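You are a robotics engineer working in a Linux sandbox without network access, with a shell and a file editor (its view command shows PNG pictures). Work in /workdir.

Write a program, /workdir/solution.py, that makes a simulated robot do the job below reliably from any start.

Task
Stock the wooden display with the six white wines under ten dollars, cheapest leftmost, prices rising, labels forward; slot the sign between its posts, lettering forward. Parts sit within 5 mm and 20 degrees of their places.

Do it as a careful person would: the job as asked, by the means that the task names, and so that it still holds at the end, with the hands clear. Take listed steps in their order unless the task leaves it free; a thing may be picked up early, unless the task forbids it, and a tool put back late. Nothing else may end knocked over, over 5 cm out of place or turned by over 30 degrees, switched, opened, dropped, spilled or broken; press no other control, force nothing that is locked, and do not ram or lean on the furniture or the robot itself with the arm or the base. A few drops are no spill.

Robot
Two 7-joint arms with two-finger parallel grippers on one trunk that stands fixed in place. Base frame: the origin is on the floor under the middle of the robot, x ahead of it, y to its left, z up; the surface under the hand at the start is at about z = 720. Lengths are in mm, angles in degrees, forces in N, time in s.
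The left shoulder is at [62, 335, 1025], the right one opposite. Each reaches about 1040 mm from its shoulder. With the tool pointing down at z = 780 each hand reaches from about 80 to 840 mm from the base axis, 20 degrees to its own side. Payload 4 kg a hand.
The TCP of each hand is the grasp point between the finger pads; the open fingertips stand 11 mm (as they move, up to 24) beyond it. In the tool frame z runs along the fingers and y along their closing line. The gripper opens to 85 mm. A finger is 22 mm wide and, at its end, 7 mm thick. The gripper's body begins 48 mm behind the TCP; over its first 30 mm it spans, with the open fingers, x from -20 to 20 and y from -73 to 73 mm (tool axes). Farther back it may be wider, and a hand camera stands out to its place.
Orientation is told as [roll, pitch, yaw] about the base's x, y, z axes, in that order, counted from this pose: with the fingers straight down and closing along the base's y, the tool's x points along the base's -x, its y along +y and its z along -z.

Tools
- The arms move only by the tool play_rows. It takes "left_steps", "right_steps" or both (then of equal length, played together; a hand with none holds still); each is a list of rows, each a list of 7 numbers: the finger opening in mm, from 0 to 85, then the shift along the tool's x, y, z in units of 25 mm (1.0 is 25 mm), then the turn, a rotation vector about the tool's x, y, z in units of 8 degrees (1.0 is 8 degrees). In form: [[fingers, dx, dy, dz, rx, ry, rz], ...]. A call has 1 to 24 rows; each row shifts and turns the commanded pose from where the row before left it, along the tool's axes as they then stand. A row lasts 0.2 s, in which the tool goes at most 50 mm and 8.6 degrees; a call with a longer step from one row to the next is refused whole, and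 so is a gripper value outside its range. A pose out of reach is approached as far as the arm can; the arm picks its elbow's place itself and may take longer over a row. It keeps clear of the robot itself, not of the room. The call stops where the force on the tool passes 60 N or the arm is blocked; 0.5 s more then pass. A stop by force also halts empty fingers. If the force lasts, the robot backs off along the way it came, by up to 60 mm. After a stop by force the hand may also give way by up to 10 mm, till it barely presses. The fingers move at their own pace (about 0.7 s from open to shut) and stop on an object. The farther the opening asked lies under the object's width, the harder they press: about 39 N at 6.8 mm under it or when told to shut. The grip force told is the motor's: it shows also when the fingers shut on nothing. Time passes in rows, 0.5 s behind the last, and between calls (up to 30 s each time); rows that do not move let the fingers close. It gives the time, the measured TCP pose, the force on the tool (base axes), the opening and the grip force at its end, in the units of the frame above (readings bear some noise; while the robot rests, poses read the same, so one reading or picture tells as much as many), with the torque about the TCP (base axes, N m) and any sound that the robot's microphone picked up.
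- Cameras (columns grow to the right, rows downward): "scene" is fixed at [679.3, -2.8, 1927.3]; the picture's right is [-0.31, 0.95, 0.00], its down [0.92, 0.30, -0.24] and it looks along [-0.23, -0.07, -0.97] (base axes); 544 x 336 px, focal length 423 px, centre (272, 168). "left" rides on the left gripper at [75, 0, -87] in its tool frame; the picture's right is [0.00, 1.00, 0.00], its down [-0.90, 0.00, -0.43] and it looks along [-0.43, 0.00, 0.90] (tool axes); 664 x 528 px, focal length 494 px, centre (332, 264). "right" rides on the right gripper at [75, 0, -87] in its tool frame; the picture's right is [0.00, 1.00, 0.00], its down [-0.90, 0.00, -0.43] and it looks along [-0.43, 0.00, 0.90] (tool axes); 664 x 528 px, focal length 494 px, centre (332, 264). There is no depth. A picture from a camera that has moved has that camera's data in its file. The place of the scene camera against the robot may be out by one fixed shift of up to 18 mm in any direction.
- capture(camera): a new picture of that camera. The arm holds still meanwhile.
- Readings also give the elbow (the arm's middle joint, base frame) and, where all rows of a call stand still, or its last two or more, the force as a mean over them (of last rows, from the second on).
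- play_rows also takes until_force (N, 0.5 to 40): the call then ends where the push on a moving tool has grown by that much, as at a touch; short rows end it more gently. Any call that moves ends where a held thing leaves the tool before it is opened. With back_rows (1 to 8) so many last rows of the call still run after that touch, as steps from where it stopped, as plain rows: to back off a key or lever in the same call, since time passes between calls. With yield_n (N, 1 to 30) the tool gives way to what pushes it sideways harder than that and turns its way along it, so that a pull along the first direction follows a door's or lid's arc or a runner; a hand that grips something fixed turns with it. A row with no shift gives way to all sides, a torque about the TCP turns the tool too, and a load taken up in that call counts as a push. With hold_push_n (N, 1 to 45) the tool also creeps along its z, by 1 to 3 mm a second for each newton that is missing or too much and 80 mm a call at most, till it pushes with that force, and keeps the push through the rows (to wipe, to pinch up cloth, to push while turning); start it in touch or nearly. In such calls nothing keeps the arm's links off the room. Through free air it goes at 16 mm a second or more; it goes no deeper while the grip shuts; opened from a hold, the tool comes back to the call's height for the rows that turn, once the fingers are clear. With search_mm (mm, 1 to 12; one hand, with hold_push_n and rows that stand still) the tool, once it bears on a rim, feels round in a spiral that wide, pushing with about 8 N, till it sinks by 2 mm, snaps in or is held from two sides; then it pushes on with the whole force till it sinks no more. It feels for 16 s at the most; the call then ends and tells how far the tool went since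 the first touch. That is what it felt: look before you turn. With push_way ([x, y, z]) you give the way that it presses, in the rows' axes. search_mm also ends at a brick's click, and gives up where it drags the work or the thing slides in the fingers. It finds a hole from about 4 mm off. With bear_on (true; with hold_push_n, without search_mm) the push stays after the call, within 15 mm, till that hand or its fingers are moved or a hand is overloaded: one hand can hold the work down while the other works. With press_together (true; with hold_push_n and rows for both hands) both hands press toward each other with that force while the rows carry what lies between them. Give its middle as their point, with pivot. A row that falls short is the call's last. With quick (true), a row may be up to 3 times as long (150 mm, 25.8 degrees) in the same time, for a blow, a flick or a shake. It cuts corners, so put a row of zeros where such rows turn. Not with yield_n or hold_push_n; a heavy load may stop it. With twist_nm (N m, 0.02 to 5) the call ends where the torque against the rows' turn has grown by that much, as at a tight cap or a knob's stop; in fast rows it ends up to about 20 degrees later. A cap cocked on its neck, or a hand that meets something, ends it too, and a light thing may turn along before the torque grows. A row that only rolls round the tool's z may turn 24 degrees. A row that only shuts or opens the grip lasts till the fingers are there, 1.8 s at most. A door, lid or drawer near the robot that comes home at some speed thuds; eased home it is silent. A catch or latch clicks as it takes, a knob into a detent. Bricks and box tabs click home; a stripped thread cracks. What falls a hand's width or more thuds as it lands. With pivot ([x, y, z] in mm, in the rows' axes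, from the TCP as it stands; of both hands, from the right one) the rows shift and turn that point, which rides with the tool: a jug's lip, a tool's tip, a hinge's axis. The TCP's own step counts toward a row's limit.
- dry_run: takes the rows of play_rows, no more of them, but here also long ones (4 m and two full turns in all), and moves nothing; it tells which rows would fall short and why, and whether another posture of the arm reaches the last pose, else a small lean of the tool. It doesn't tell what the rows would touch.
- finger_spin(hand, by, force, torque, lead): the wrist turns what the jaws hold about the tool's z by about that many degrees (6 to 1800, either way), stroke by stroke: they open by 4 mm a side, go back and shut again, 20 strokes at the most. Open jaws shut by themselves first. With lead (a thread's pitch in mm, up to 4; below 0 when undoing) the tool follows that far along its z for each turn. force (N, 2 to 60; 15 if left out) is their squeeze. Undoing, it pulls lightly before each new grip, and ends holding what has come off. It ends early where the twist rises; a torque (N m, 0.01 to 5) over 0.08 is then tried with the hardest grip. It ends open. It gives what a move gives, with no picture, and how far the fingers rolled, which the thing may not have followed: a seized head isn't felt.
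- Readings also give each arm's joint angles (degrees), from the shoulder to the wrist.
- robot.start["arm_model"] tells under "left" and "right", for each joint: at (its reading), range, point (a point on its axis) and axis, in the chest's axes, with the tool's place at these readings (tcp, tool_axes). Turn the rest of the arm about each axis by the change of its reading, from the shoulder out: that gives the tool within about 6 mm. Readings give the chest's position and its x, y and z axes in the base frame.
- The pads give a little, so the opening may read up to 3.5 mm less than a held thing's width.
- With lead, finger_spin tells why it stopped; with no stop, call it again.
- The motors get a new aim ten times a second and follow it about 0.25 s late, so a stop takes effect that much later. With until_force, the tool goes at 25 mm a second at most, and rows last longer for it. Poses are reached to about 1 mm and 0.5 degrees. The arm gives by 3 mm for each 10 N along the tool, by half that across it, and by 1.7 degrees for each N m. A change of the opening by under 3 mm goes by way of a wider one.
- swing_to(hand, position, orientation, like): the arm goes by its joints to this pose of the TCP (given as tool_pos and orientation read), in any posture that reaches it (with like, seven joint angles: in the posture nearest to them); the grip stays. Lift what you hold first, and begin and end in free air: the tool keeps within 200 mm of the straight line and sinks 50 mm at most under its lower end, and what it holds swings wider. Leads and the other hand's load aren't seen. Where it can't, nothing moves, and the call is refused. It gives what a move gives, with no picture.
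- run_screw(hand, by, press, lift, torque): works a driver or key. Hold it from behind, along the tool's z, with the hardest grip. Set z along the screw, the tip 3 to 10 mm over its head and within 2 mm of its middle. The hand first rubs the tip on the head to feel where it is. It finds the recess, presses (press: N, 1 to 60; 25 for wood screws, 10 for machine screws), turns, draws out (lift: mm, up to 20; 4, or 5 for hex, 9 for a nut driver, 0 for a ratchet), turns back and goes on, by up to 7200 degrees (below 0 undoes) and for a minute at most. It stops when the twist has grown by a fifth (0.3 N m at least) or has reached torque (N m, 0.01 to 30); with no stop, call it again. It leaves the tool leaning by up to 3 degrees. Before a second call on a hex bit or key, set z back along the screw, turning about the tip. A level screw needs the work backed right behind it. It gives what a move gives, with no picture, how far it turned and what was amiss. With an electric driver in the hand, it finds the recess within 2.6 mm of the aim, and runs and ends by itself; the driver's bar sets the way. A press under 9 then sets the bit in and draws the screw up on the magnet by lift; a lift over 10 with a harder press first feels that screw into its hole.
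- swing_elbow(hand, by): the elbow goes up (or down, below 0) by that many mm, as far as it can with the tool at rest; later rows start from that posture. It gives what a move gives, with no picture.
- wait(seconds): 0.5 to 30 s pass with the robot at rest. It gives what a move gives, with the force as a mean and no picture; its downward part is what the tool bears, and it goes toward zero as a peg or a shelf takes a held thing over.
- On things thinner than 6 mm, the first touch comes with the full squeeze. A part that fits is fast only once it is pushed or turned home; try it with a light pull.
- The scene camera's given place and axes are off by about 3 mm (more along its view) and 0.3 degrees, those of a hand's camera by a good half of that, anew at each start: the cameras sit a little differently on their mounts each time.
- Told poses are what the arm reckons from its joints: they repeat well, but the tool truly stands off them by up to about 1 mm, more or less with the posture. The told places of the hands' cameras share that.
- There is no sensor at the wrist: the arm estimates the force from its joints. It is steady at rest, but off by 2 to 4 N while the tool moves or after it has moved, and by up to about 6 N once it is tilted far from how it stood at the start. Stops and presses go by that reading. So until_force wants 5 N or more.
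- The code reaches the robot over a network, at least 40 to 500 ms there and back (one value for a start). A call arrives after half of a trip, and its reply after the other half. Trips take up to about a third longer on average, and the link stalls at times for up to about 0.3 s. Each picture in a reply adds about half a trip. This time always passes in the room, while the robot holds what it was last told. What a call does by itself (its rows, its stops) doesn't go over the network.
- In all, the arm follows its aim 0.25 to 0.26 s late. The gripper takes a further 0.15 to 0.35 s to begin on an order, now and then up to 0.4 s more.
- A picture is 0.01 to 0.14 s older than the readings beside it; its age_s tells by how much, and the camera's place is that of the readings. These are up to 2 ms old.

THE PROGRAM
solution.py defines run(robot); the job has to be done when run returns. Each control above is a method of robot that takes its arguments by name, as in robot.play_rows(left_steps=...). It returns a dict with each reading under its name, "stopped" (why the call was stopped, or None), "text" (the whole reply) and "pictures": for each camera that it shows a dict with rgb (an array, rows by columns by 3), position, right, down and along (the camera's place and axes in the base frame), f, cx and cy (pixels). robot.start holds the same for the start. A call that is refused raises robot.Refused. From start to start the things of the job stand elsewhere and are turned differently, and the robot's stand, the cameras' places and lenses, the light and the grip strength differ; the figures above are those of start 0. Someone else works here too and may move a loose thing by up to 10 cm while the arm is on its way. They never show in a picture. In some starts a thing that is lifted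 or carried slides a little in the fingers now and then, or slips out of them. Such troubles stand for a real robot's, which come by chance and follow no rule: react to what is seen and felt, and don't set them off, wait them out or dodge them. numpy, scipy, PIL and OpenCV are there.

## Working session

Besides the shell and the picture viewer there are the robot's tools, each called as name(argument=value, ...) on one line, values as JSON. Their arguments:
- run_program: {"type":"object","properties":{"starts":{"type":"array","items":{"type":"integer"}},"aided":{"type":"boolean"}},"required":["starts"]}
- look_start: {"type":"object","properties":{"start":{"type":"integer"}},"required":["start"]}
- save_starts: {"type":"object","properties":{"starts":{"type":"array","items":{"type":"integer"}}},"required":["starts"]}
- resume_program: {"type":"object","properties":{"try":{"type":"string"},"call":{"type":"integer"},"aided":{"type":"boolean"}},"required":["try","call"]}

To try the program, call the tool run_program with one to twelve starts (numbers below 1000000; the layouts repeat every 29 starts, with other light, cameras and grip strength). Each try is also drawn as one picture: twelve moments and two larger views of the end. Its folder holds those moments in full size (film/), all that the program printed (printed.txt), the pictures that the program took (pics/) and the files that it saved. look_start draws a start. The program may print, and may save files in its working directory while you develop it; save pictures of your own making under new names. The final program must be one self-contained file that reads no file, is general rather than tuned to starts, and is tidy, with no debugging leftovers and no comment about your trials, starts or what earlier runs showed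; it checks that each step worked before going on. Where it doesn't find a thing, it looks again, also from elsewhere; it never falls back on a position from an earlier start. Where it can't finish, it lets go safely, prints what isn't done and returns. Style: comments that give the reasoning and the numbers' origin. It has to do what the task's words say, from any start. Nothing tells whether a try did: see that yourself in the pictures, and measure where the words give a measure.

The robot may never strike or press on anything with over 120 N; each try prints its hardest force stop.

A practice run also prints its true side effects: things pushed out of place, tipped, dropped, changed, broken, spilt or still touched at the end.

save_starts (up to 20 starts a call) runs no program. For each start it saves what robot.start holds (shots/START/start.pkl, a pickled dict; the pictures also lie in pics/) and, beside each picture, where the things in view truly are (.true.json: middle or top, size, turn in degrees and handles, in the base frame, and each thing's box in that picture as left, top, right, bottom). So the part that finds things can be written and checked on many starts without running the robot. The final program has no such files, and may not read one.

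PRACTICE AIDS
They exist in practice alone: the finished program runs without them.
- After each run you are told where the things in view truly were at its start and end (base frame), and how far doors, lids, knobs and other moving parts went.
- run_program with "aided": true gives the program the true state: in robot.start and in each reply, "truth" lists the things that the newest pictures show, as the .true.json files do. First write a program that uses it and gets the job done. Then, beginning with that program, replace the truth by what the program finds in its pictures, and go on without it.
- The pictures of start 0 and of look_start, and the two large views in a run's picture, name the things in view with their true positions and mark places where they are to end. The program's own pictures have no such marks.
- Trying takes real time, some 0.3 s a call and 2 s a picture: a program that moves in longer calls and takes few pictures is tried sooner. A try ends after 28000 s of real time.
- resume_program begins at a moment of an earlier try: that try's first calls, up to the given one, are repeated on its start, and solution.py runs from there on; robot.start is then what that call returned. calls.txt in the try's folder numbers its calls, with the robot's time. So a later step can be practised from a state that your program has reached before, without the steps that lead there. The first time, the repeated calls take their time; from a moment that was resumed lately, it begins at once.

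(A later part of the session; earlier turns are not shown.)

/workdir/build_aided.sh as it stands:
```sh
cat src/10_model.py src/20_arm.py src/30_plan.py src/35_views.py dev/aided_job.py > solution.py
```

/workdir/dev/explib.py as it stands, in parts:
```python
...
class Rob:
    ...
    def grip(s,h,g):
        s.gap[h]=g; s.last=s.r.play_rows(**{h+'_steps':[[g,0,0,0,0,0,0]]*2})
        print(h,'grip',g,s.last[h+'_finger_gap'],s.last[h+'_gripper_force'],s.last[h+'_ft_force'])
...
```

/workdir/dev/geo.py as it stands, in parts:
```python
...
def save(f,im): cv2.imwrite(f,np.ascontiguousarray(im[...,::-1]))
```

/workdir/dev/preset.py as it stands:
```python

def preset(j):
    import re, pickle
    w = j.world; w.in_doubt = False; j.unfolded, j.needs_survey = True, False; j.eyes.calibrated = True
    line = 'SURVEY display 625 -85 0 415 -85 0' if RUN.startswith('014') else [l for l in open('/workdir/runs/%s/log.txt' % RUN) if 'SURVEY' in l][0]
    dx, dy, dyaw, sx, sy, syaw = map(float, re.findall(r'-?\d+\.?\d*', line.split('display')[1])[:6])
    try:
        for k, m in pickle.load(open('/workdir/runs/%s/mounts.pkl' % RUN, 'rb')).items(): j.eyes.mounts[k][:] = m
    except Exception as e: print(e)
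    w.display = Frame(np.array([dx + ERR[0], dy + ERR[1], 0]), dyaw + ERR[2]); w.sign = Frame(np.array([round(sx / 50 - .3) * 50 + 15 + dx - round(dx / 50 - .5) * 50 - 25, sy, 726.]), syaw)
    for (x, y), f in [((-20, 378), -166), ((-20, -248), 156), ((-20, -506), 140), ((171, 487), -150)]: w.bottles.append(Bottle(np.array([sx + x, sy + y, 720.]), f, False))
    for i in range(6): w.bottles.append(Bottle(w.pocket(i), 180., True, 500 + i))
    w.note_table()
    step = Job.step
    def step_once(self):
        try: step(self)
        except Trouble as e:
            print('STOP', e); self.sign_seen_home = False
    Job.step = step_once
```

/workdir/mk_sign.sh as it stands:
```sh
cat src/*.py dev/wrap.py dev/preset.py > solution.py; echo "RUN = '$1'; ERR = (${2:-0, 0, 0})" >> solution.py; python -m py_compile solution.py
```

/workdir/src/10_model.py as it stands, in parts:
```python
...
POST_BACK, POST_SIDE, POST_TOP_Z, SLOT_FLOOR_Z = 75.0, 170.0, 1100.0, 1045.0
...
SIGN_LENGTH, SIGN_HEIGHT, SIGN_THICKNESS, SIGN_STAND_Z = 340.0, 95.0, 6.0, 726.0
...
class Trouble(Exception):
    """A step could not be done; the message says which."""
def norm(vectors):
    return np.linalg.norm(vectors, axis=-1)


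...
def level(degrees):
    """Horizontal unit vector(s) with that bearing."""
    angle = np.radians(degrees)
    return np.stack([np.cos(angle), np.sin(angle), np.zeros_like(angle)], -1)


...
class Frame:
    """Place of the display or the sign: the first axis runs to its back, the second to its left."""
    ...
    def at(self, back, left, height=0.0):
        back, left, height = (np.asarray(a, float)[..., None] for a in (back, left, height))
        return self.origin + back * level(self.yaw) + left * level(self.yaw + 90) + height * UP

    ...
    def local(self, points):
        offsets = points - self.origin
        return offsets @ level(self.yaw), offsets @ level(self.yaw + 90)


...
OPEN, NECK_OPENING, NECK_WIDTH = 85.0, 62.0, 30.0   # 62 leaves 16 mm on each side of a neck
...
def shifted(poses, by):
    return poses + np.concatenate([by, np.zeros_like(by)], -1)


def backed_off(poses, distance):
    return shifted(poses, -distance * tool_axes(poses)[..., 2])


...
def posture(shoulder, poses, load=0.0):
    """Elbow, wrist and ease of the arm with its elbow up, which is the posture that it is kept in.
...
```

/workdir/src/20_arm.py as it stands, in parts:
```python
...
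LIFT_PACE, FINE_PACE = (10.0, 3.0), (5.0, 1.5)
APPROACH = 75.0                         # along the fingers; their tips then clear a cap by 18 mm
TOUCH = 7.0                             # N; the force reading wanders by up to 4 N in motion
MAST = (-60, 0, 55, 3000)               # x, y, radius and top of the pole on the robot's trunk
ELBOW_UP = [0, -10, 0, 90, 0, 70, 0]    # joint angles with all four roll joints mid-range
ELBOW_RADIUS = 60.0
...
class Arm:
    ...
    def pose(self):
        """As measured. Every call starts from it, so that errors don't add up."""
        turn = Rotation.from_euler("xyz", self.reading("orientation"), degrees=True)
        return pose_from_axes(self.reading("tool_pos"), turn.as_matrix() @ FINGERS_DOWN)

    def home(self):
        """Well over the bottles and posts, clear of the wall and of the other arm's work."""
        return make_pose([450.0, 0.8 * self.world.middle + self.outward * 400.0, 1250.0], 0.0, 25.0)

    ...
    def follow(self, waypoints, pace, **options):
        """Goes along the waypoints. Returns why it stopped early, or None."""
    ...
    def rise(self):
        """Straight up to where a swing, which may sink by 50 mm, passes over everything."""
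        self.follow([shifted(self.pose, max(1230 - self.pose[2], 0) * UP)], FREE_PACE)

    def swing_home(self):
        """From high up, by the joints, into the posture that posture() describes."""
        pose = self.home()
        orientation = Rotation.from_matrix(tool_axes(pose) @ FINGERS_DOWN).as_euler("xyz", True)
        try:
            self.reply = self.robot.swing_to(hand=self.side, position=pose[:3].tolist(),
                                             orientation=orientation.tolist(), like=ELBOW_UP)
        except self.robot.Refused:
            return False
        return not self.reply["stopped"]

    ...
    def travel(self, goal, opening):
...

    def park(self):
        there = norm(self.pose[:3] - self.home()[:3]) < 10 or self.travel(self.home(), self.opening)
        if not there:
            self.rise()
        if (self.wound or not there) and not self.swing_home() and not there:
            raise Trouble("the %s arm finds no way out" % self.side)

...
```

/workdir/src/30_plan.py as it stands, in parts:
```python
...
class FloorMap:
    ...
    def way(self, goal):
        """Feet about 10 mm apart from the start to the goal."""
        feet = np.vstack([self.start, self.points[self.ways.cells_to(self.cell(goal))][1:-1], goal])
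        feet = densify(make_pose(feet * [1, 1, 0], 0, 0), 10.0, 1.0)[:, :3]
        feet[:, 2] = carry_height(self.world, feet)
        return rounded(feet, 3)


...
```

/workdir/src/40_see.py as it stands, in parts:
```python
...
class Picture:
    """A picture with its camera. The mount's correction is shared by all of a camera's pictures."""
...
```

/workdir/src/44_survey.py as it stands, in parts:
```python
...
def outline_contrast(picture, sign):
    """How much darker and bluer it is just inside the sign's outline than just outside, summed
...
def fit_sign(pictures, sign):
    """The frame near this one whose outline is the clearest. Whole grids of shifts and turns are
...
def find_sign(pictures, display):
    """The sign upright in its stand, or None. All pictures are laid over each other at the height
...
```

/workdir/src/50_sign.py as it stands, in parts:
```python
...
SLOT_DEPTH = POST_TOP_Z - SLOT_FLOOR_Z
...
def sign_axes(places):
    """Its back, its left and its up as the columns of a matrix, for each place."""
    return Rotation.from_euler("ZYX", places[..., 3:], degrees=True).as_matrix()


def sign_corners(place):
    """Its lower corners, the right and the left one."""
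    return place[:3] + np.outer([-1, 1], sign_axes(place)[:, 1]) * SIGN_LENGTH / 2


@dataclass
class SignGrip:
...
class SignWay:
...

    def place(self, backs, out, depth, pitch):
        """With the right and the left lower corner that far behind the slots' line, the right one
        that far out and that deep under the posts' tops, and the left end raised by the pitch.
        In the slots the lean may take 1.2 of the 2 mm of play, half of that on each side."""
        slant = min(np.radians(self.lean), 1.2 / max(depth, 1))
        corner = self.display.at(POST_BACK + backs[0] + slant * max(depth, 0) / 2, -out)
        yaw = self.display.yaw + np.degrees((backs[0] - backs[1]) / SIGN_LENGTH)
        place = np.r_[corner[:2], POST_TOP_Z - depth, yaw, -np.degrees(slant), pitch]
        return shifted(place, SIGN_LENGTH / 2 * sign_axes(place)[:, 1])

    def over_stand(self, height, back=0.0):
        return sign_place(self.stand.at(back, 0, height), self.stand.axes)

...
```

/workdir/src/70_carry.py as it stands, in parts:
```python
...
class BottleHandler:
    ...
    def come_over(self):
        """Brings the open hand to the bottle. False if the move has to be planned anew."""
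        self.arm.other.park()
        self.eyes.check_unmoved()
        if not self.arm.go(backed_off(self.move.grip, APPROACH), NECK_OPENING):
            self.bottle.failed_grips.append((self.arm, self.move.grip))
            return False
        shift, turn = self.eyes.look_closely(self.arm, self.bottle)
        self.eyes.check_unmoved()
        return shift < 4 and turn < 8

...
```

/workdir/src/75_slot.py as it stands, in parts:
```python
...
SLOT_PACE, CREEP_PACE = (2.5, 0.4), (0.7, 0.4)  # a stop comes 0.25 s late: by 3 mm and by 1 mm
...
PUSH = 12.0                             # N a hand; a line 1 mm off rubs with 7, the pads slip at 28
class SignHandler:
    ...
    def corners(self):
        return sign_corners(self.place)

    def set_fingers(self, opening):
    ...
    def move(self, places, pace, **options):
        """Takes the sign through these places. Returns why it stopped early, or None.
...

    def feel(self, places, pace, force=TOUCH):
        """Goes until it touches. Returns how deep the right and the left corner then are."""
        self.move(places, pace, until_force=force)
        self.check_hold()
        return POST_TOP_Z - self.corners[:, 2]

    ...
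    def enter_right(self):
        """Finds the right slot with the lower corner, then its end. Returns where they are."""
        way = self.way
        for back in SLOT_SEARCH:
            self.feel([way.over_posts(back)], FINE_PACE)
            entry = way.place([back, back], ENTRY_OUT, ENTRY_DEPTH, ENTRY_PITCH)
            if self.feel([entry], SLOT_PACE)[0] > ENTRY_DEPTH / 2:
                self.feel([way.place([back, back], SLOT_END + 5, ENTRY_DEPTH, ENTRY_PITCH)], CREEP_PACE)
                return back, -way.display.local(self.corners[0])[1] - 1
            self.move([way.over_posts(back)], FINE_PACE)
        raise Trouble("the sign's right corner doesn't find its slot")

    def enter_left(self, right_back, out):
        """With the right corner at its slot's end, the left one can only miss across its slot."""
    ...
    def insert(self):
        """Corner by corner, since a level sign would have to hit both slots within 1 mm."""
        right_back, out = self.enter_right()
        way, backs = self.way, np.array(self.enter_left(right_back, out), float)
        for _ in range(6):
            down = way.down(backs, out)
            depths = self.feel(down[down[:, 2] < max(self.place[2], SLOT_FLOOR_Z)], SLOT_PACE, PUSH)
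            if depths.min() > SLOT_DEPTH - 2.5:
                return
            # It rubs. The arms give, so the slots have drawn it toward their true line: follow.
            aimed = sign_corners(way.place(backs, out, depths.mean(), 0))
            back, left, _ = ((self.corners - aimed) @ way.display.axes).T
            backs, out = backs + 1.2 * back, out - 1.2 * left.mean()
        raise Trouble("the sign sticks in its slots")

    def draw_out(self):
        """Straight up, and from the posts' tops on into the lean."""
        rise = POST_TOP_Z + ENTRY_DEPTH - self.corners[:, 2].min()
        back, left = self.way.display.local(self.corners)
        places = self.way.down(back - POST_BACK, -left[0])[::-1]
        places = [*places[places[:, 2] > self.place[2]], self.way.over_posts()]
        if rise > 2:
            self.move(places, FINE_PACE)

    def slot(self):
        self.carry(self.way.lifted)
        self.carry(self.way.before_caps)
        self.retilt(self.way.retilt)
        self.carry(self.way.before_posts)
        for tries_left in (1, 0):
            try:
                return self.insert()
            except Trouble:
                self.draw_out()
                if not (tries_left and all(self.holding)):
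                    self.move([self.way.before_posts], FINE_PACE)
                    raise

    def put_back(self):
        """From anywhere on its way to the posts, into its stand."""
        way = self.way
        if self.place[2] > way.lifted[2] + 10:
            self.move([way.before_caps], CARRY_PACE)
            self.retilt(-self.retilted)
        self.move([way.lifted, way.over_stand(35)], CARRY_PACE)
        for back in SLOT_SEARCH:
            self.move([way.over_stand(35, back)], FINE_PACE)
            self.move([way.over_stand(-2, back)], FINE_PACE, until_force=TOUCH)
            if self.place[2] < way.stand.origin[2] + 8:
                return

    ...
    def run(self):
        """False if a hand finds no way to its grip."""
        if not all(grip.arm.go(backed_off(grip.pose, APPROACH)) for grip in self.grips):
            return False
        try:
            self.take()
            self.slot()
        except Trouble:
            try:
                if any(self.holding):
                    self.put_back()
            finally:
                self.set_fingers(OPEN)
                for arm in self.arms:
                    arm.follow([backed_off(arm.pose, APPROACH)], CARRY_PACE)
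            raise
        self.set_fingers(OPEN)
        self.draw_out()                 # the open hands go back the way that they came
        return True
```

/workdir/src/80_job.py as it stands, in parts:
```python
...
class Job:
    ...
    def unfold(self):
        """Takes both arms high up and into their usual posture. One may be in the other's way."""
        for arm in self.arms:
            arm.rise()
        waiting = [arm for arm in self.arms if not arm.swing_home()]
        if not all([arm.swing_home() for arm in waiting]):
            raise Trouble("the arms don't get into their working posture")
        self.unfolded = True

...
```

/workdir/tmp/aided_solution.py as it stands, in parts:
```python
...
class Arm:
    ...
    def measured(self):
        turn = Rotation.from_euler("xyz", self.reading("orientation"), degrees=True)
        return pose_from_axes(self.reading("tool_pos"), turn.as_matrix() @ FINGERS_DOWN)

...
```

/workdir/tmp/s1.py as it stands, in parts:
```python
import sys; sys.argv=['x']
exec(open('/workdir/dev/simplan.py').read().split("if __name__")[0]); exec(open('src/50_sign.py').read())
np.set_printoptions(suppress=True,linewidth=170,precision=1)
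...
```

```bash
cd /workdir && python - <<'E'
p='src/20_arm.py'; s=open(p).read()
s=s.replace("ELBOW_UP = [0, -10, 0, 90, 0, 70, 0]    # joint angles with all four roll joints mid-range","ELBOW_UP = [0, 12, 0, 70, 0, 75, 0]     # joint angles with all four roll joints mid-range")
s=s.replace('''        """As measured. Every call starts from it, so that errors don't add up."""''','''        """As measured. Every call's rows are reckoned from it, so that errors don't add up."""''')
s=s.replace('''    def swing_home(self):
        """From high up, by the joints, into the posture that posture() describes."""
        pose = self.home()
''','''    def swing_out(self):
        """From high up, by the joints, into the posture that posture() describes. It ends ahead of
        home: only where the upper arm leans are joints 1 and 3 told apart."""
        pose = shifted(self.home(), 120 * level(0.0))
''')
old=s[s.index("    def park(self):"):]
s=s.replace(old,'''    def travel_home(self):
        return norm(self.pose[:3] - self.home()[:3]) < 10 or self.travel(self.home(), self.opening)

    def unwind(self):
        if not self.travel_home():
            self.rise()
        self.swing_out()

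    def park(self):
        if self.wound or not self.travel_home():
            self.unwind()
            if not self.travel_home():
                raise Trouble("the %s arm finds no way out" % self.side)

    def go(self, goal, opening=OPEN):
        """Takes the empty hand to the goal. False if no free way is found."""
        if self.wound:
            self.unwind()
        return self.travel(goal, opening)

    def go_before(self, grip, opening):
        """Under a load the joints can't be unwound, so an arm that arrives wound comes anew."""
        goal = backed_off(grip, APPROACH)
        return self.go(goal, opening) and (not self.wound or self.go(goal, opening))
''')
open(p,'w').write(s)

p='src/80_job.py'; s=open(p).read()
s=s.replace("swing_home","swing_out")
open(p,'w').write(s)

p='src/70_carry.py'; s=open(p).read()
s=s.replace("self.arm.go(backed_off(self.move.grip, APPROACH), NECK_OPENING)","self.arm.go_before(self.move.grip, NECK_OPENING)")
open(p,'w').write(s)

p='src/75_slot.py'; s=open(p).read()
s=s.replace("grip.arm.go(backed_off(grip.pose, APPROACH)) for","grip.arm.go_before(grip.pose, OPEN) for")
s=s.replace('''    def feel(self, places, pace, force=TOUCH):
        """Goes until it touches. Returns how deep the right and the left corner then are."""
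        self.move(places, pace, until_force=force)
''','''    def feel(self, places, pace):
        """Goes until it touches. Returns how deep the right and the left corner then are."""
        self.move(places, pace, until_force=PUSH)
''')
old=s[s.index("        way, backs = self.way, np.array("):s.index('        raise Trouble("the sign sticks in its slots")')]
s=s.replace(old,'''        line = aimed = np.r_[self.enter_left(right_back, out), out]
        for _ in range(6):
            down = self.way.down(line[:2], line[2])
            depths = self.feel(down[down[:, 2] < max(self.place[2], SLOT_FLOOR_Z)], SLOT_PACE)
            if depths.min() > SLOT_DEPTH - 2.5:
                return
            # It rubs: the slots hold it off the line that the arms aim at, so the aim must follow.
            # Rows move the aim by as much as their goal lies from where the sign is.
            found = self.way.line_of(self.corners)
            line, aimed = found + (found - aimed), found
''')
s=s.replace('''        back, left = self.way.display.local(self.corners)
        places = self.way.down(back - POST_BACK, -left[0])[::-1]
''','''        line = self.way.line_of(self.corners)
        places = self.way.down(line[:2], line[2])[::-1]
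''')
s=s.replace("for tries_left in (1, 0):","for tries_left in (2, 1, 0):")
s=s.replace("self.move([way.over_stand(-2, back)], FINE_PACE, until_force=TOUCH)","self.move([way.over_stand(-2, back)], FINE_PACE, until_force=PUSH)")
open(p,'w').write(s)

p='src/50_sign.py'; s=open(p).read()
s=s.replace('''def sign_corners(place):
    """Its lower corners, the right and the left one."""
    return place[:3] + np.outer([-1, 1], sign_axes(place)[:, 1]) * SIGN_LENGTH / 2


''','')
s=s.replace('''    def place(self, backs, out, depth, pitch):
        """With the right and the left lower corner that far behind the slots' line, the right one
        that far out and that deep under the posts' tops, and the left end raised by the pitch.
        In the slots the lean may take 1.2 of the 2 mm of play, half of that on each side."""
        slant = min(np.radians(self.lean), 1.2 / max(depth, 1))
        corner = self.display.at(POST_BACK + backs[0] + slant * max(depth, 0) / 2, -out)
''','''    def slant(self, depth):
        """The lean in radians, and how far it sets the lower edge back. In the slots it may take
        1.2 of the 2 mm of play, half of that on each side."""
        slant = min(np.radians(self.lean), 1.2 / max(depth, 1))
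        return slant, slant * max(depth, 0) / 2

    def line_of(self, corners):
        """The two backs and the out, as place() takes them, of a sign with these lower corners."""
        back, left = self.display.local(corners)
        return np.r_[back - POST_BACK - self.slant(POST_TOP_Z - corners[0, 2])[1], -left[0]]

    def place(self, backs, out, depth, pitch):
        """With the right and the left lower corner that far behind the slots' line, the right one
        that far out and that deep under the posts' tops, and the left end raised by the pitch."""
        slant, set_back = self.slant(depth)
        corner = self.display.at(POST_BACK + backs[0] + set_back, -out)
''')
open(p,'w').write(s)
p='src/75_slot.py'; s=open(p).read()
s=s.replace('''        return sign_corners(self.place)
''','''        """The lower corners, right and left."""
        place = self.place
        return place[:3] + np.outer([-1, 1], sign_axes(place)[:, 1]) * SIGN_LENGTH / 2
''')
s=s.replace("return back, -way.display.local(self.corners[0])[1] - 1","return back, way.line_of(self.corners)[2] - 1")
open(p,'w').write(s)
E
sh mk_sign.sh 014_start5
```

```text
(no output)
```

resume_program(try="014_start5", call=307, aided=true)

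```text
start 5: the program ran to its end; ended at 663 s after 65 calls; force stops 0; side effects: none; picture: runs/038_start5/film.png
truly, at the start (base frame, mm): pinot gris bottle middle [382.0, 415.0, 868.0], turned 165.0 degrees; riesling bottle middle [795.0, -506.0, 868.0], turned 110.0 degrees; chenin blanc bottle middle [624.0, -471.0, 868.0], turned 69.0 degrees; chardonnay bottle middle [491.0, -64.0, 868.0], turned 12.0 degrees; sauvignon blanc bottle middle [521.0, 153.0, 868.0], turned 128.0 degrees; viognier bottle middle [496.0, -471.0, 868.0], turned -9.0 degrees; chalkboard sign middle [415.0, -85.0, 773.0], turned -90.0 degrees; gamay bottle middle [390.0, -591.0, 868.0], turned -130.0 degrees; merlot bottle middle [389.0, 293.0, 868.0], turned -76.0 degrees; muscadet bottle middle [389.0, -333.0, 868.0], turned -114.0 degrees; semillon bottle middle [580.0, 402.0, 868.0], turned -60.0 degrees
truly, at the end (base frame, mm): pinot gris bottle middle [618.0, 139.0, 886.0], turned -90.0 degrees; riesling bottle middle [621.0, 51.0, 886.0], turned -89.0 degrees; chenin blanc bottle middle [618.0, -42.0, 886.0], turned -89.0 degrees; chardonnay bottle middle [621.0, -131.0, 886.0], turned -90.0 degrees; sauvignon blanc bottle middle [619.0, -222.0, 886.0], turned -89.0 degrees; viognier bottle middle [620.0, -308.0, 886.0], turned -90.0 degrees; chalkboard sign middle [701.0, -86.0, 1092.0], turned -90.0 degrees; merlot bottle middle [389.0, 293.0, 868.0], turned -76.0 degrees; gamay bottle middle [390.0, -591.0, 868.0], turned -130.0 degrees; muscadet bottle middle [389.0, -333.0, 868.0], turned -114.0 degrees; semillon bottle middle [580.0, 402.0, 868.0], turned -60.0 degrees
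[Errno 2] No such file or directory: '/workdir/runs/014_start5/mounts.pkl'
Done: from the left $5.00, $5.01, $5.02, $5.03, $5.04, $5.05, and the sign is up.
[2 533] SIGN 6 21 [array([415.,  35., 809., -90.,  33.,   0.]), array([ 415., -105.,  809.,   90.,   24.,    0.])]
[23 570]    find_sign Frame(origin=array([415.9, -84.8, 726. ]), yaw=np.float64(0.19999999999999984))
[29 586]    felt [-210.2 -170.7 -209.6  169.3] [245.2 244.3] [ 1.  2. -1.  6.] [ 0.  2. -0.  6.]
[31 591]    felt [ -89.4 -169.5  -89.   170.5] [21.5 20.9] [ 4.  4. -3.  6.] [-1. -1.  1.  6.]
[37 601]    felt [ -89.4 -169.9  -89.1  170.1] [21.1 22.2] [-0.  3.  0.  6.] [0. 2. 2. 6.]
[38 603]    felt [  31.  -164.5   28.   175.2] [ -8.5 -24. ] [2. 2. 0. 6.] [1. 2. 2. 6.]
[39 606]    felt [  74.6 -164.8   73.5  174.8] [ -7.4 -23.8] [ 0.  0. -0.  6.] [1. 4. 0. 6.]
[40 608]    felt [  73.8 -164.8   73.9  174.8] [ 7.5 -8. ] [2. 1. 1. 6.] [-2.  1.  0.  6.]
[41 612]    felt [  74.  -170.6   73.7  168.8] [  8.1 -10.8] [-0.  9.  0.  6.] [-1.  8.  2.  6.]
[41 612]    enter_right (0, np.float64(169.6297203050524))
[42 613]    felt [  74.1 -170.8   73.6  168.8] [ 7.5 -7.3] [1. 9. 1. 6.] [-2.  6.  1.  6.]
[43 616]    felt [  74.4 -171.    75.8  169. ] [8.  7.7] [1. 7. 2. 6.] [-2.  4.  3.  6.]
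[43 616]    enter_left [0, 0]
[44 621]    felt [  74.9 -171.    76.2  169. ] [53.9 54.9] [6. 4. 7. 6.] [-8.  1.  5.  6.]
[44 621]    insert None
[46 628]    felt [  80.7 -166.1   73.2  173.6] [ -6.4 -17.3] [-1.  2. -0. 85.] [ 1.  1.  0. 85.]
[54 643]    find_lettering (array([ 700.,  -89., 1048.]), np.float64(0.0))
[62 656]    find_lettering (array([ 700. ,  -85.5, 1044.5]), np.float64(0.0))
[62 656] SEEN True {'name': 'chalkboard sign', 'centre': [701.0, -86.0, 1092.0], 'size': [340.0, 6.0, 95.0], 'yaw': -90.0, 'tilt': 0, 'foot_top_z': [1045.0, 1140.0]}
```

```bash
cd /workdir && cat runs/038_start5/joints.txt | cut -c1-130 | head -42
```

```text
1 swing_to None [ 451  332 1250   45   -9   37   80    8   82   -7] [ 569 -468 1250  -17   14    5   58  -10   85   20] []
2 play_rows None [ 451  332 1250   45   -9   37   80    8   82   -7] [ 451 -468 1251  -21   -1    7   75  -11   84   27] []
3 play_rows run [ 442  268 1156   52  -13   39  101    4   63   10] [ 451 -468 1250  -21   -1    7   75  -11   84   27] []
4 play_rows run [ 435  226 1092   58  -11   46  112   -5   50   28] [ 451 -468 1250  -21   -1    7   75  -11   84   27] []
5 play_rows run [ 430  183 1031   88   -8   78  119  -18   42   54] [ 451 -468 1251  -21   -1    7   76  -11   84   27] []
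6 play_rows run [424 141 967 126 -23 104 123  -2  30  53] [ 451 -468 1250  -21   -1    7   76  -11   84   27] []
7 swing_elbow run [424 141 967 154 -10 146 123 -36  38  87] [ 451 -468 1250  -21   -1    7   75  -11   84   27] ['left hand out of
8 play_rows run [414  76 873 160 -34 139 121 -25  26  97] [ 451 -468 1250  -21   -1    7   75  -11   84   27] []
9 swing_elbow run [414  76 872 173 -29 158 120 -43  32 115] [ 451 -468 1250  -21   -1    7   75  -11   84   27] ['left hand out of
10 play_rows run [415  76 872 173 -29 157 121 -44  32 115] [ 451 -468 1250  -21   -1    7   75  -11   84   27] []
11 play_rows run [427 161 997 146  -5 141 121 -34  42  78] [ 451 -468 1250  -21   -1    7   75  -11   84   27] []
12 play_rows run [ 440  267 1155  134   13  148  102  -24   68   41] [ 451 -468 1250  -21   -1    7   75  -11   84   27] []
13 swing_elbow run [ 441  267 1155  161   10  168  101  -16   65   33] [ 451 -468 1250  -21   -1    7   75  -11   84   27] ['left 
14 play_rows run [ 450  332 1250  134    9  149   81  -11   83   13] [ 451 -468 1250  -21   -1    7   75  -11   84   27] []
15 swing_to run [ 570  332 1250    3   11    4   63   -1   82    1] [ 451 -468 1250  -21   -1    7   75  -11   84   27] []
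16 play_rows run [ 504  225 1093    1    3   -2  101  -20   53   44] [ 451 -468 1250  -21   -1    7   75  -11   84   27] []
17 play_rows run [454 140 967  -1  14 -10 117 -39  40  87] [ 451 -468 1250  -21   -1    7   75  -11   84   27] []
18 play_rows run [415  76 872  -4  30 -23 119 -44  30 113] [ 451 -468 1250  -21   -1    7   75  -11   84   27] []
19 play_rows run [415  75 872  -4  30 -23 119 -44  30 113] [ 408 -256 1051   -7   -4    2  116  -28   56   74] []
20 play_rows run [416  75 872  -4  30 -23 119 -44  30 113] [ 413 -136  878    3   24  -10  118  -34   37  105] []
21 capture check_unmoved []
22 capture check_sign_from_above []
23 capture check_sign_from_above []
24 play_rows run [414  34 809   0  42 -28 119 -48  17 116] [ 414 -136  878    3   24  -10  118  -33   37  105] []
25 swing_elbow run [415  35 809  15  38  -6 119 -69  29 134] [ 414 -136  878    3   24  -10  118  -33   37  105] ['left hand out o
26 play_rows run [415  35 809  14  38  -7 120 -71  28 136] [ 414 -136  878    3   24  -10  118  -33   37  105] []
27 play_rows run [415  35 809  14  38  -7 120 -71  28 136] [ 415 -105  809    4   35  -15  120  -39   24  109] []
28 play_rows run [415  35 809  14  38  -7 120 -71  28 136] [ 414 -105  809    4   35  -15  120  -39   24  109] []
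29 play_rows carry [415  34 939  22  21   3 114 -49  45 106] [ 415 -106  938    9   18   -9  112  -28   46   93] []
30 play_rows carry [ 522   36 1145   21   21    9   72  -36   78   82] [ 523 -104 1145   10   21   -4   68  -21   84   78] []
31 play_rows carry [ 531   37 1162   21   22    9   68  -35   81   80] [ 531 -106 1162   10   21   -4   64  -21   86   78] []
32 play_rows retilt [ 531   36 1162   21   22    9   68  -35   81   80] [ 530 -106 1161   10   21   -4   64  -21   86   77] []
33 play_rows retilt [ 530   36 1161    8   22    4   82  -58   77  102] [ 530 -106 1161   10   21   -4   64  -21   86   77] []
34 play_rows retilt [ 531   37 1161    8   22    4   82  -58   77  102] [ 530 -106 1161   10   21   -4   64  -21   86   77] []
35 play_rows retilt [ 531   37 1161    8   22    4   82  -57   77  102] [ 530 -106 1161   10   21   -4   64  -21   86   77] []
36 play_rows retilt [ 531   37 1161    8   22    4   82  -57   77  102] [ 531 -106 1161   -5   21   -8   77  -43   81   96] []
37 play_rows retilt [ 531   37 1161    8   21    4   82  -57   77  102] [ 531 -106 1161   -5   21   -8   77  -43   81   96] []
38 play_rows carry [ 645   38 1204    8   37    7   47  -55   88   88] [ 646 -105 1198   -4   38   -8   44  -43   91   87] []
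39 play_rows feel [ 690   37 1204    6   47    7   28  -56   93   80] [ 690 -105 1197   -2   47   -7   26  -43   97   81] []
40 play_rows feel [ 690   38 1188    6   46    6   33  -56   91   84] [ 690 -105 1182   -3   47   -8   30  -42   94   84] []
41 play_rows feel [ 690   31 1190    7   46    7   32  -55   91   82] [ 690 -112 1183   -4   47   -8   30  -43   95   84] []
42 play_rows feel [ 690   32 1188    7   45    6   34  -55   89   84] [ 690 -111 1181   -3   47   -8   30  -42   95   84] []
```

```bash
cd /workdir && sh mk_sign.sh 023_start8 "2.5,-2,0.3"
```

```text
(no output)
```

resume_program(try="023_start8", call=276, aided=true)

```text
start 8: the program ran to its end; ended at 602 s after 14 calls; force stops 0; side effects: none; picture: runs/039_start8/film.png
truly, at the start (base frame, mm): pinot gris bottle middle [454.0, 421.0, 868.0], turned -43.0 degrees; riesling bottle middle [490.0, -309.0, 868.0], turned 50.0 degrees; chenin blanc bottle middle [706.0, -280.0, 868.0], turned -2.0 degrees; chardonnay bottle middle [433.0, 159.0, 868.0], turned 167.0 degrees; sauvignon blanc bottle middle [334.0, 301.0, 868.0], turned 104.0 degrees; viognier bottle middle [335.0, -326.0, 868.0], turned 86.0 degrees; chalkboard sign middle [315.0, 65.0, 773.0], turned -90.0 degrees; muscadet bottle middle [289.0, -183.0, 868.0], turned -114.0 degrees
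truly, at the end (base frame, mm): pinot gris bottle middle [520.0, 290.0, 886.0], turned -90.0 degrees; riesling bottle middle [520.0, 199.0, 886.0], turned -89.0 degrees; chenin blanc bottle middle [519.0, 108.0, 886.0], turned -90.0 degrees; chardonnay bottle middle [519.0, 19.0, 886.0], turned -93.0 degrees; sauvignon blanc bottle middle [519.0, -71.0, 886.0], turned -90.0 degrees; viognier bottle middle [519.0, -161.0, 886.0], turned -90.0 degrees; chalkboard sign middle [315.0, 65.0, 773.0], turned -90.0 degrees; semillon bottle middle [480.0, 552.0, 868.0], turned -60.0 degrees; merlot bottle middle [289.0, 443.0, 868.0], turned -76.0 degrees
STOP the sign seems to have been moved
Not done: the sign isn't slotted.
[0 0] SIGN 6 0 [array([314. , 183.3, 809. , -90. ,   3. ,   0. ]), array([314. , -36.7, 809. ,  90. ,  12. ,   0. ])]
[7 585]    find_sign Frame(origin=array([316.1,  21.8, 726. ]), yaw=np.float64(-0.2000000000000005))
[7 585]    raised in check_sign_from_above the sign seems to have been moved
[10 593]    raised in run the sign seems to have been moved
```

```bash
cd /workdir && cat src/40_see.py; sed -n '/^def sign_outline/,$p;' src/44_survey.py | head -5; grep -n "^def \|^class " src/42_bottle.py src/44_survey.py; ls runs/039_start8/pics | tail -8; python - <<'E'
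from PIL import Image
import glob
fs=sorted(glob.glob('runs/039_start8/pics/*_left.png'))[-1:]+sorted(glob.glob('runs/039_start8/pics/*_right.png'))[-1:]
print(fs)
W=Image.new('RGB',(664*2,528))
for i,f in enumerate(fs): W.paste(Image.open(f),((i%2)*664,(i//2)*528))
W.save('/tmp/a.png')
E
```

```text
# ---------------------------------------------------------------------------------------------
# Pictures
# ---------------------------------------------------------------------------------------------

DISC_RADIUS = 9.25                      # every cap has a gold or black disc of this size on top
CAP_RINGS = ((DISC_RADIUS, 2 / 3), (13.9, 1 / 3))   # radius and weight: the disc, the cap's edge
POCKET_RINGS = ((POCKET_RADIUS, 1.0),)
CAP_Z = TABLE_Z + BOTTLE_HEIGHT


class Picture:
    """A picture with its camera. The mount's correction is shared by all of a camera's pictures."""

    def __init__(self, data, mount, opening):
        self.rgb = np.asarray(data["rgb"], np.uint8)
        self.log = np.log(self.rgb + np.float32(20))
        self.brightness = np.median(self.rgb[..., 1]) + 1.0
        self.told_eye = np.array(data["position"], float)
        self.told_axes = np.array([data["right"], data["down"], data["along"]], float).T
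        self.focal, self.centre = data["f"], np.array([data["cx"], data["cy"]]) - 0.5
        self.mount, self.opening = mount, opening

    @property
    def eye(self):
        return self.told_eye + self.told_axes @ self.mount[:3]

    @property
    def axes(self):
        return self.told_axes @ Rotation.from_rotvec(self.mount[3:6], degrees=True).as_matrix()

    def pixels(self, points):
        local = (points - self.eye) @ self.axes
        return self.centre + self.focal * local[..., :2] / np.maximum(local[..., 2:], 1.0)

    def on_level(self, pixels, height):
        """Where the rays of these pixels meet a level plane (far off, if they don't)."""
        rays = (pixels - self.centre) / self.focal @ self.axes[:, :2].T + self.axes[:, 2]
        return self.eye + rays * (height - self.eye[2]) / np.minimum(rays[..., 2:], -0.05)

    def shows(self, points, margin=2):
        return self.has(self.pixels(points), margin)

    def has(self, pixels, margin=2):
        """Inside the picture and off the fingers, which fill its lower corners."""
        u, v = np.moveaxis(pixels, -1, 0)
        rows, columns = self.rgb.shape[:2]
        inside = (u > margin) & (u < columns - 1 - margin) & (v > margin) & (v < rows - 1 - margin)
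        return inside & ((v < 325 - margin) | (abs(u - self.centre[0]) < 1.9 * self.opening - margin))

    def tones(self, points):
        """Logarithms of the colours at these points: their differences are the same in any light."""
        return sample(self.log, self.pixels(points))

    def colours(self, points):
        return sample(self.rgb, self.pixels(points)).astype(np.float32)


def sample(image, pixels):
    flat = np.resize(np.float32(pixels), (pixels.size // 2048 + 1, 1024, 2))    # OpenCV's row limit
    values = cv2.remap(image, flat, None, cv2.INTER_LINEAR, borderMode=cv2.BORDER_REPLICATE)
    return values.reshape(-1, 3)[:pixels.size // 2].reshape(*pixels.shape[:-1], 3)


def find_circles(picture, height, rings, least):
    """(centre, score) of level circles with these rings at that height, the clearest first.

    The picture is redrawn as seen from straight above. The score is how well the colour edges
    run along the rings, whichever side is the brighter: 1 if they do all round.
    """
    rows, columns = picture.rgb.shape[:2]
    corners = picture.on_level(np.array([[0, 0], [columns, 0], [0, rows], [columns, rows]]), height)
    cell = rings[0][0] / 10
    low = np.maximum(corners.min(0), picture.eye - 900)
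    high = np.minimum(corners.max(0), picture.eye + 900)
    x, y = np.meshgrid(np.arange(low[0], high[0], cell), np.arange(low[1], high[1], cell))
    points = np.dstack([x, y, np.full_like(x, height)])
    tones = cv2.GaussianBlur(picture.tones(points), None, 0.7)
    tones -= 0.5 * tones.mean(-1, keepdims=True)        # glints and shadows count half
    slope = np.gradient(tones, axis=1) + 1j * np.gradient(tones, axis=0)
    doubled = (slope ** 2).sum(-1) / ((abs(slope) ** 2).sum(-1) + 0.02 ** 2) * picture.shows(points)
    offsets = np.arange(-17, 18) + 1j * np.arange(-17, 18)[:, None]
    kernel = 0
    for radius, weight in rings:
        ring = np.maximum(1 - abs(abs(offsets) - radius / cell), 0)
        kernel += weight * ring / ring.sum() * np.exp(2j * np.angle(offsets))
    score = sum(cv2.filter2D(np.float32(part(doubled)), -1, np.float32(part(kernel)))
                for part in (np.real, np.imag))
    peaks = (score == ndimage.maximum_filter(score, 15)) & (score > least)
    return sorted(zip(points[peaks], score[peaks]), key=lambda found: -found[1])


def fit_circle(picture, centre, radius):
    """Fits a level circle to the edges near it: its centre, its radius, the share of it found."""
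    spokes = level(np.arange(0.0, 360.0, 6.0))
    reach = np.linspace(0.75, 1.25, 41)
    for _ in range(2):
        points = centre + radius * reach[:, None, None] * spokes
        tones = picture.tones(points)
        tones -= 0.5 * tones.mean(-1, keepdims=True)
        steepness = norm(ndimage.gaussian_filter1d(tones, 2, axis=0, order=1))
        steepness *= np.exp(-((reach[:, None] - 1) / 0.25) ** 2)
        weights = np.maximum(steepness / (steepness.max(0) + 1e-9) - 0.8, 0) + 1e-9
        found = radius * (reach @ weights) / weights.sum(0)
        terms = np.column_stack([spokes[:, :2], np.ones(len(spokes))])
        shown = picture.shows(points[20])
        fit = np.array([0, 0, radius])
        for tolerance in (0.2, 0.1, 0.05, 0.04, 0.03):
            trust = shown / (1 + ((found - terms @ fit) / (tolerance * radius)) ** 2)
            fit = np.linalg.lstsq(terms * trust[:, None], found * trust, rcond=None)[0]
        centre = centre + [*fit[:2], 0]
    return centre, fit[2], np.mean(shown & (abs(found - terms @ fit) < 0.05 * radius))
src/42_bottle.py:30:def clear_of_neck(picture, foot, points):
src/42_bottle.py:39:def string_scores(picture, foot):
src/42_bottle.py:53:def find_facing(sights):
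src/42_bottle.py:64:def is_white(sights):
src/42_bottle.py:75:def written(text):
src/42_bottle.py:87:def read_price(picture, foot, facing):
src/42_bottle.py:126:def find_sink(picture, top, heading):
src/44_survey.py:8:class Sight:
src/44_survey.py:25:def circle_sights(picture, height, rings):
src/44_survey.py:37:def cap_sights(picture, world):
src/44_survey.py:46:def group_sights(sights):
src/44_survey.py:61:def middle_of(sights):
src/44_survey.py:65:def find_display(sights):
src/44_survey.py:82:def calibrate(mounts, display, pockets, caps):
src/44_survey.py:103:def find_caps(pictures, sights):
src/44_survey.py:117:def outline_contrast(picture, sign):
src/44_survey.py:131:def fit_sign(pictures, sign):
src/44_survey.py:144:def find_sign(pictures, display):
src/44_survey.py:170:def find_lettering(picture, sign):
325_scene.json
325_scene.png
326_left.json
326_left.png
327_right.json
327_right.png
['runs/039_start8/pics/326_left.png', 'runs/039_start8/pics/327_right.png']
```

View /tmp/a.png

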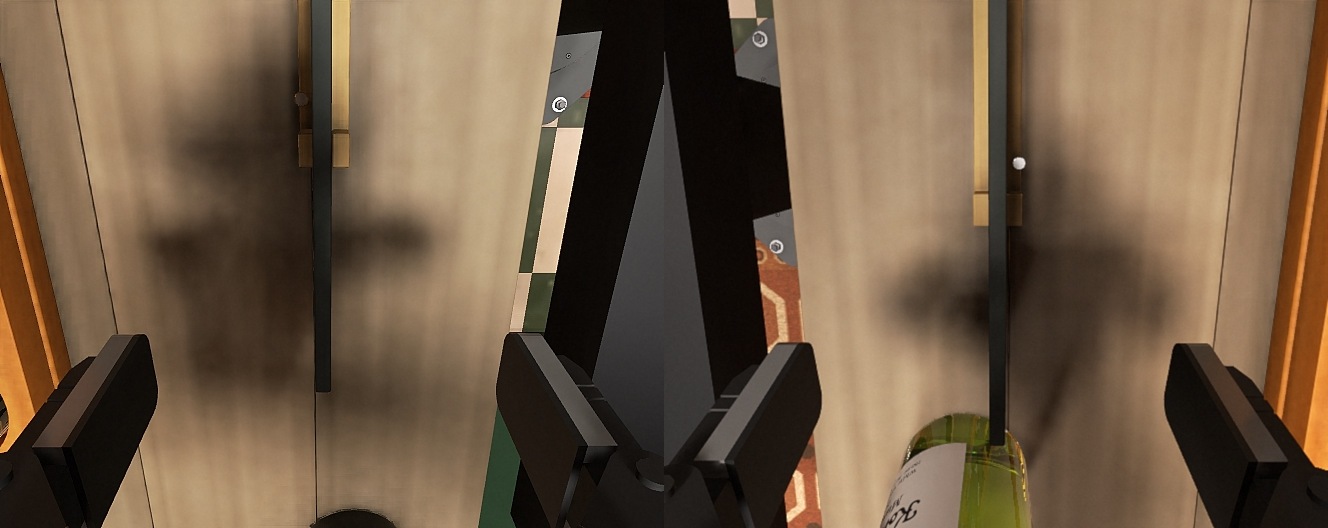

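```bash
cd /workdir && cat src/44_survey.py
```

```text
# ---------------------------------------------------------------------------------------------
# Putting the table together from many pictures
# ---------------------------------------------------------------------------------------------

@dataclass(eq=False)
class Sight:
    """A circle's middle in one picture. Its place follows the camera's calibration."""
    picture: Picture
    pixel: np.ndarray
    height: float
    score: float
    clean: bool                         # most of its edge lies on a circle of the right size

    @property
    def place(self):
        return self.picture.on_level(self.pixel, self.height)

    @property
    def foot(self):
        return self.place - BOTTLE_HEIGHT * UP


def circle_sights(picture, height, rings):
    """True circles score over 0.5, but so do some in a carpet. A glint may spoil the fine fit."""
    sights, radius = [], rings[0][0]
    for rough, score in find_circles(picture, height, rings, 0.45):
        centre, found_radius, share = fit_circle(picture, rough, radius)
        clean = share > 0.55 and abs(found_radius / radius - 1) < 0.13
        if picture.shows(rough):
            pixel = picture.pixels(centre if clean else rough)
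            sights.append(Sight(picture, pixel, height, score, clean))
    return sights


def cap_sights(picture, world):
    """Of bottles on the table, and of those in pockets, which stand a little higher."""
    sights = circle_sights(picture, CAP_Z, CAP_RINGS)
    for sight in sights:
        if world.off_display(picture.on_level(sight.pixel, POCKET_FLOOR_Z + BOTTLE_HEIGHT)) == 0:
            sight.height = POCKET_FLOOR_Z + BOTTLE_HEIGHT
    return sights


def group_sights(sights):
    """Sights that fall on the same place, at most one of each picture in a group. Cameras that
    are not yet calibrated disagree by up to 8 mm."""
    sights = sorted(sights, key=lambda sight: -sight.score)
    places = np.reshape([sight.place for sight in sights], (-1, 3))
    groups, free = [], np.ones(len(sights), bool)
    while free.any():
        group = {}
        for k in np.flatnonzero(free & (norm(places - places[np.argmax(free)]) < 10)):
            group.setdefault(sights[k].picture, sights[k])
            free[k] = False
        groups.append(list(group.values()))
    return groups


def middle_of(sights):
    return np.median([sight.place for sight in sights], axis=0)


def find_display(sights):
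    """Its frame and the sights of each pocket, or None: both end pockets and three more in line.
    Three must show in two pictures, as a row of rings in the carpet may fit in any one."""
    best, places = None, np.reshape([sight.place for sight in sights], (-1, 3))
    for first, last in itertools.combinations(places, 2):
        if abs(norm(first - last) - 2 * pocket_left(0)) > 8:
            continue
        # The front is the long side that faces the robot.
        frame = Frame((first + last) / 2 * [1, 1, 0], bearing(first - last) % 180 - 90)
        pockets = frame.at(0, pocket_left(np.arange(POCKET_COUNT)), RIM_Z)
        near = norm(pockets[:, None] - places) < 9
        counts = np.sort(near.sum(1))
        if counts[1] >= 1 and counts[-3] >= 2 and (best is None or near.sum() > best[1].sum()):
            best = frame, near
    return best and (best[0], [list(itertools.compress(sights, row)) for row in best[1]])


def calibrate(mounts, display, pockets, caps):
    """Corrects the cameras' mounts and the display's place, so that all the sights agree.

    A mount is off by about 1.5 mm (more along the view) and 0.15 degrees; a sight by 0.5 mm.
    """
    def misfits(values):
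        for mount, corrected in zip(mounts, values[3:].reshape(-1, 6)):
            mount[:] = corrected
        display.origin[:2], display.yaw = values[:2], values[2]
        errors = [sight.place - display.at(0, pocket_left(index), RIM_Z)
                  for index, group in enumerate(pockets) for sight in group]
        for group in caps:
            places = np.array([sight.place for sight in group])
            errors += list(places - places.mean(0))
        usual = np.tile([1.5, 1.5, 2.5, 0.15, 0.15, 0.15], len(mounts))
        return np.r_[np.ravel(errors) / 0.5, values[3:] / usual]

    start = np.r_[display.origin[:2], display.yaw, np.ravel(mounts)]
    misfits(optimize.least_squares(misfits, start, loss="soft_l1", f_scale=2).x)


def find_caps(pictures, sights):
    """The sights of each bottle's cap: at least half of the pictures that show the place agree
    on it, and a tag's string lies under it."""
    caps = []
    for group in group_sights(sights):
        clearest = [sight for sight in group if sight.score > group[0].score - 0.2]
        top = middle_of(clearest)
        if (len(group) >= sum(picture.shows(top, 12) for picture in pictures) / 2
                and all(norm((middle_of(cap) - top)[:2]) > 60 for cap in caps)
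                and find_facing(clearest)[1] > 0.25):
            caps.append(clearest)
    return caps


def outline_contrast(picture, sign):
    """How much darker and bluer it is just inside the sign's outline than just outside, summed
    along it. Darkness alone would also follow the board's shadow on the brown wood."""
    corners = np.array(list(itertools.product((-0.5, 0.5), (-0.5, 0.5), (0, 1))))
    corners = sign.at(*(corners * [SIGN_THICKNESS, SIGN_LENGTH, SIGN_HEIGHT]).T)
    outline = cv2.convexHull(np.float32(picture.pixels(corners)))[:, 0]
    sides = np.roll(outline, -1, 0) - outline
    pixels = outline + np.linspace(0.05, 0.95, 25)[:, None, None] * sides
    outward = unit(sides[:, ::-1] * [1, -1]) * np.array([0.6, 1.8])[:, None, None, None]
    step = sample(picture.log, pixels + outward) - sample(picture.log, pixels - outward)
    weights = picture.has(pixels) * np.sqrt(norm(sides))
    return np.sum(np.clip(step.mean(0) @ [2, 1, -2], -0.2, 1.0) * weights)


def fit_sign(pictures, sign):
    """The frame near this one whose outline is the clearest. Whole grids of shifts and turns are
    tried, each finer than the last: a plain climb would stick on the stand's edge or a shadow."""
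    pictures = [picture for picture in pictures if picture.shows(sign.at(0, [-150, 0, 150])).any()]
    for scale in (1, 0.3, 0.1):
        steps = scale * np.linspace(-1, 1, 13)
        for backs, lefts, turns in ((12 * steps, [0], 3 * steps[::2]), ([0], 24 * steps, [0])):
            frames = [Frame(sign.at(back, left), sign.yaw + turn)
                      for back, left, turn in itertools.product(backs, lefts, turns)]
            sign = max(frames, key=lambda frame: sum(outline_contrast(p, frame) for p in pictures))
    return sign


def find_sign(pictures, display):
    """The sign upright in its stand, or None. All pictures are laid over each other at the height
    of its top edge, where it then makes a dark bar with the lighter table on both sides."""
    cell, half = 3.0, 60
    backs, lefts = np.arange(-450, 330, cell), np.arange(-WALL_SIDE, WALL_SIDE, cell)
    points = display.at(backs[:, None], lefts, SIGN_STAND_Z + SIGN_HEIGHT - 5)
    shown = np.array([picture.shows(points) for picture in pictures])
    light = np.array([picture.colours(points)[..., 1] / picture.brightness for picture in pictures])
    light = np.float32((np.sum(np.minimum(light, 0.8) * shown, 0) + 0.08) / (shown.sum(0) + 0.1))
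    # The robot's trunk, the wall's shadow and the table's far edge make dark bars too.
    on_table = (points[..., 0] > 240) & (abs(lefts) < 400) & (abs(backs + 70) < 300)[:, None]
    best = (0.0, None)
    for turn in np.arange(-90.0, 90.0, 2.0):
        kernel = np.zeros((2 * half + 1,) * 2, np.float32)
        ends = np.rint(half + np.outer([1, -1], level(turn + 90)[1::-1]) * SIGN_LENGTH / 2 / cell)
        cv2.line(kernel, *ends.astype(int).tolist(), 1)
        line = cv2.filter2D(light, -1, kernel / kernel.sum())
        aside = np.rint(level(turn)[:2] * 25 / cell).astype(int)
        beside = np.minimum(np.roll(line, aside, (0, 1)), np.roll(line, -aside, (0, 1)))
        score = (beside - line) * on_table
        if score.max() > best[0]:
            middle = points.reshape(-1, 3)[score.argmax()] - (SIGN_HEIGHT - 5) * UP
            best = (score.max(), Frame(middle, display.yaw + turn))
    return fit_sign(pictures, best[1]) if best[0] > 0.2 else None      # a sign scores over 0.3


def find_lettering(picture, sign):
    """The sign's origin and pitch, slid and turned in its own plane to where the picture shows the
    thin white frame round its lettering (308.4 x 82.7 mm); or None if it shows no such frame."""
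    cell = 0.5
    lefts, ups = np.arange(-200, 200, cell), np.arange(-120, 120, cell)
    points = sign.at(-SIGN_THICKNESS / 2, lefts, SIGN_HEIGHT / 2 + ups[:, None])
    lines = cv2.morphologyEx(picture.tones(points).mean(-1), cv2.MORPH_TOPHAT, np.ones((11, 11)))
    lines = np.float32(np.tanh(lines) * picture.shows(points))
    frame = np.array([-1 - 1j, 1 - 1j, 1 + 1j, -1 + 1j])
    frame = (154.2 * frame.real + 41.35j * frame.imag) / cell
    matches = []
    for pitch in np.arange(-12, 12.1, 0.25):
        corners = 16 * (frame * np.exp(1j * np.radians(pitch)) + 330 + 170j)    # in 1/16 of a cell
        pattern = np.zeros((341, 661), np.uint8)
        cv2.polylines(pattern, [np.int32([corners.real, corners.imag]).T], True, 255, 2, cv2.LINE_AA, 4)
        match = cv2.matchTemplate(lines, np.float32(pattern / pattern.sum()), cv2.TM_CCORR)
        _, score, _, (column, row) = cv2.minMaxLoc(match)
        matches.append((score, sign.at(0, lefts[column + 330], ups[row + 170]), pitch))
    score, origin, pitch = max(matches, key=lambda found: found[0])
    return (origin, pitch) if score > 0.25 else None    # the frame scores 0.6, all else under 0.15
```

```bash
cd /workdir && cat > dev/abovetest.py <<'E'
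import sys, json, glob, pickle, re
sys.path.insert(0, '/tmp')
import os; os.system('cat /workdir/src/*.py > /tmp/S.py')
import S, numpy as np
from PIL import Image
np.set_printoptions(suppress=True, precision=2)
def load(f):
    d = json.load(open(f[:-4] + '.json')); 
    return d
for run in sys.argv[1:]:
    shots = pickle.load(open(f'/workdir/runs/{run}/shots.pkl', 'rb'))
    files = sorted(glob.glob(f'/workdir/runs/{run}/pics/*.png'), key=lambda f: int(os.path.basename(f).split('_')[0]))[-len(shots):]
    idx = [i for i, s in enumerate(shots) if s[1] == 'check_sign_from_above']
    for i in idx[::2][:2]:
        pics = []
        for k in (i, i + 1):
            d = load(files[k]); d = d.get('camera', d)
            if 'f' not in d: print(d); sys.exit()
            d['rgb'] = np.array(Image.open(files[k]).convert('RGB')); pics.append(S.Picture(d, np.zeros(6), 85))
        t = [t for s in shots[:i + 2] for t in s[2] if t['name'].startswith('chalk')][-1]
        true = S.Frame(np.array([*t['centre'][:2], 726.]), 0.)
        disp = S.Frame(true.at(210, 0, -726), 0.)
        c = lambda b, l=0: sum(S.outline_contrast(p, S.Frame(true.at(b, l), 0.)) for p in pics)
        print(run, S.find_sign(pics, disp).origin - true.origin, 'local', S.fit_sign(pics, true).origin - true.origin, 'best %.0f' % max(c(b) for b in np.arange(-3, 3, .5)), 'else %.0f' % max(c(s * b) for s in (1, -1) for b in np.arange(8, 60, 1.)))
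E
cat runs/039_start8/pics/326_left.json | head -c 600; python dev/abovetest.py 030_start13 031_start13 032_start5 038_start5 039_start8
```

```text
{"position": [312.9, 117.1, 975.3], "right": [-1.0, -0.0001, 0.0048], "down": [0.0017, 0.9257, 0.3781], "along": [-0.0046, 0.3781, -0.9257], "f": 493.5, "cx": 332.0, "cy": 264.0, "age_s": 0.055}030_start13 [-0.8  -0.62  0.  ] local [-0.8  -0.41  0.  ] best 591 else 137
030_start13 [ 0.01 -0.61  0.  ] local [-0.2 -0.4  0. ] best 421 else 100
031_start13 [-1.  9.  0.] local [-0.8  -0.41  0.  ] best 604 else 146
032_start5 [0.93 0.18 0.  ] local [1.   0.38 0.  ] best 1000 else 313
038_start5 [0.93 0.18 0.  ] local [ 0.8  -0.02  0.  ] best 997 else 294
039_start8 [-0.03 -2.4   0.  ] local [-0.01 13.6   0.  ] best 469 else 157
```

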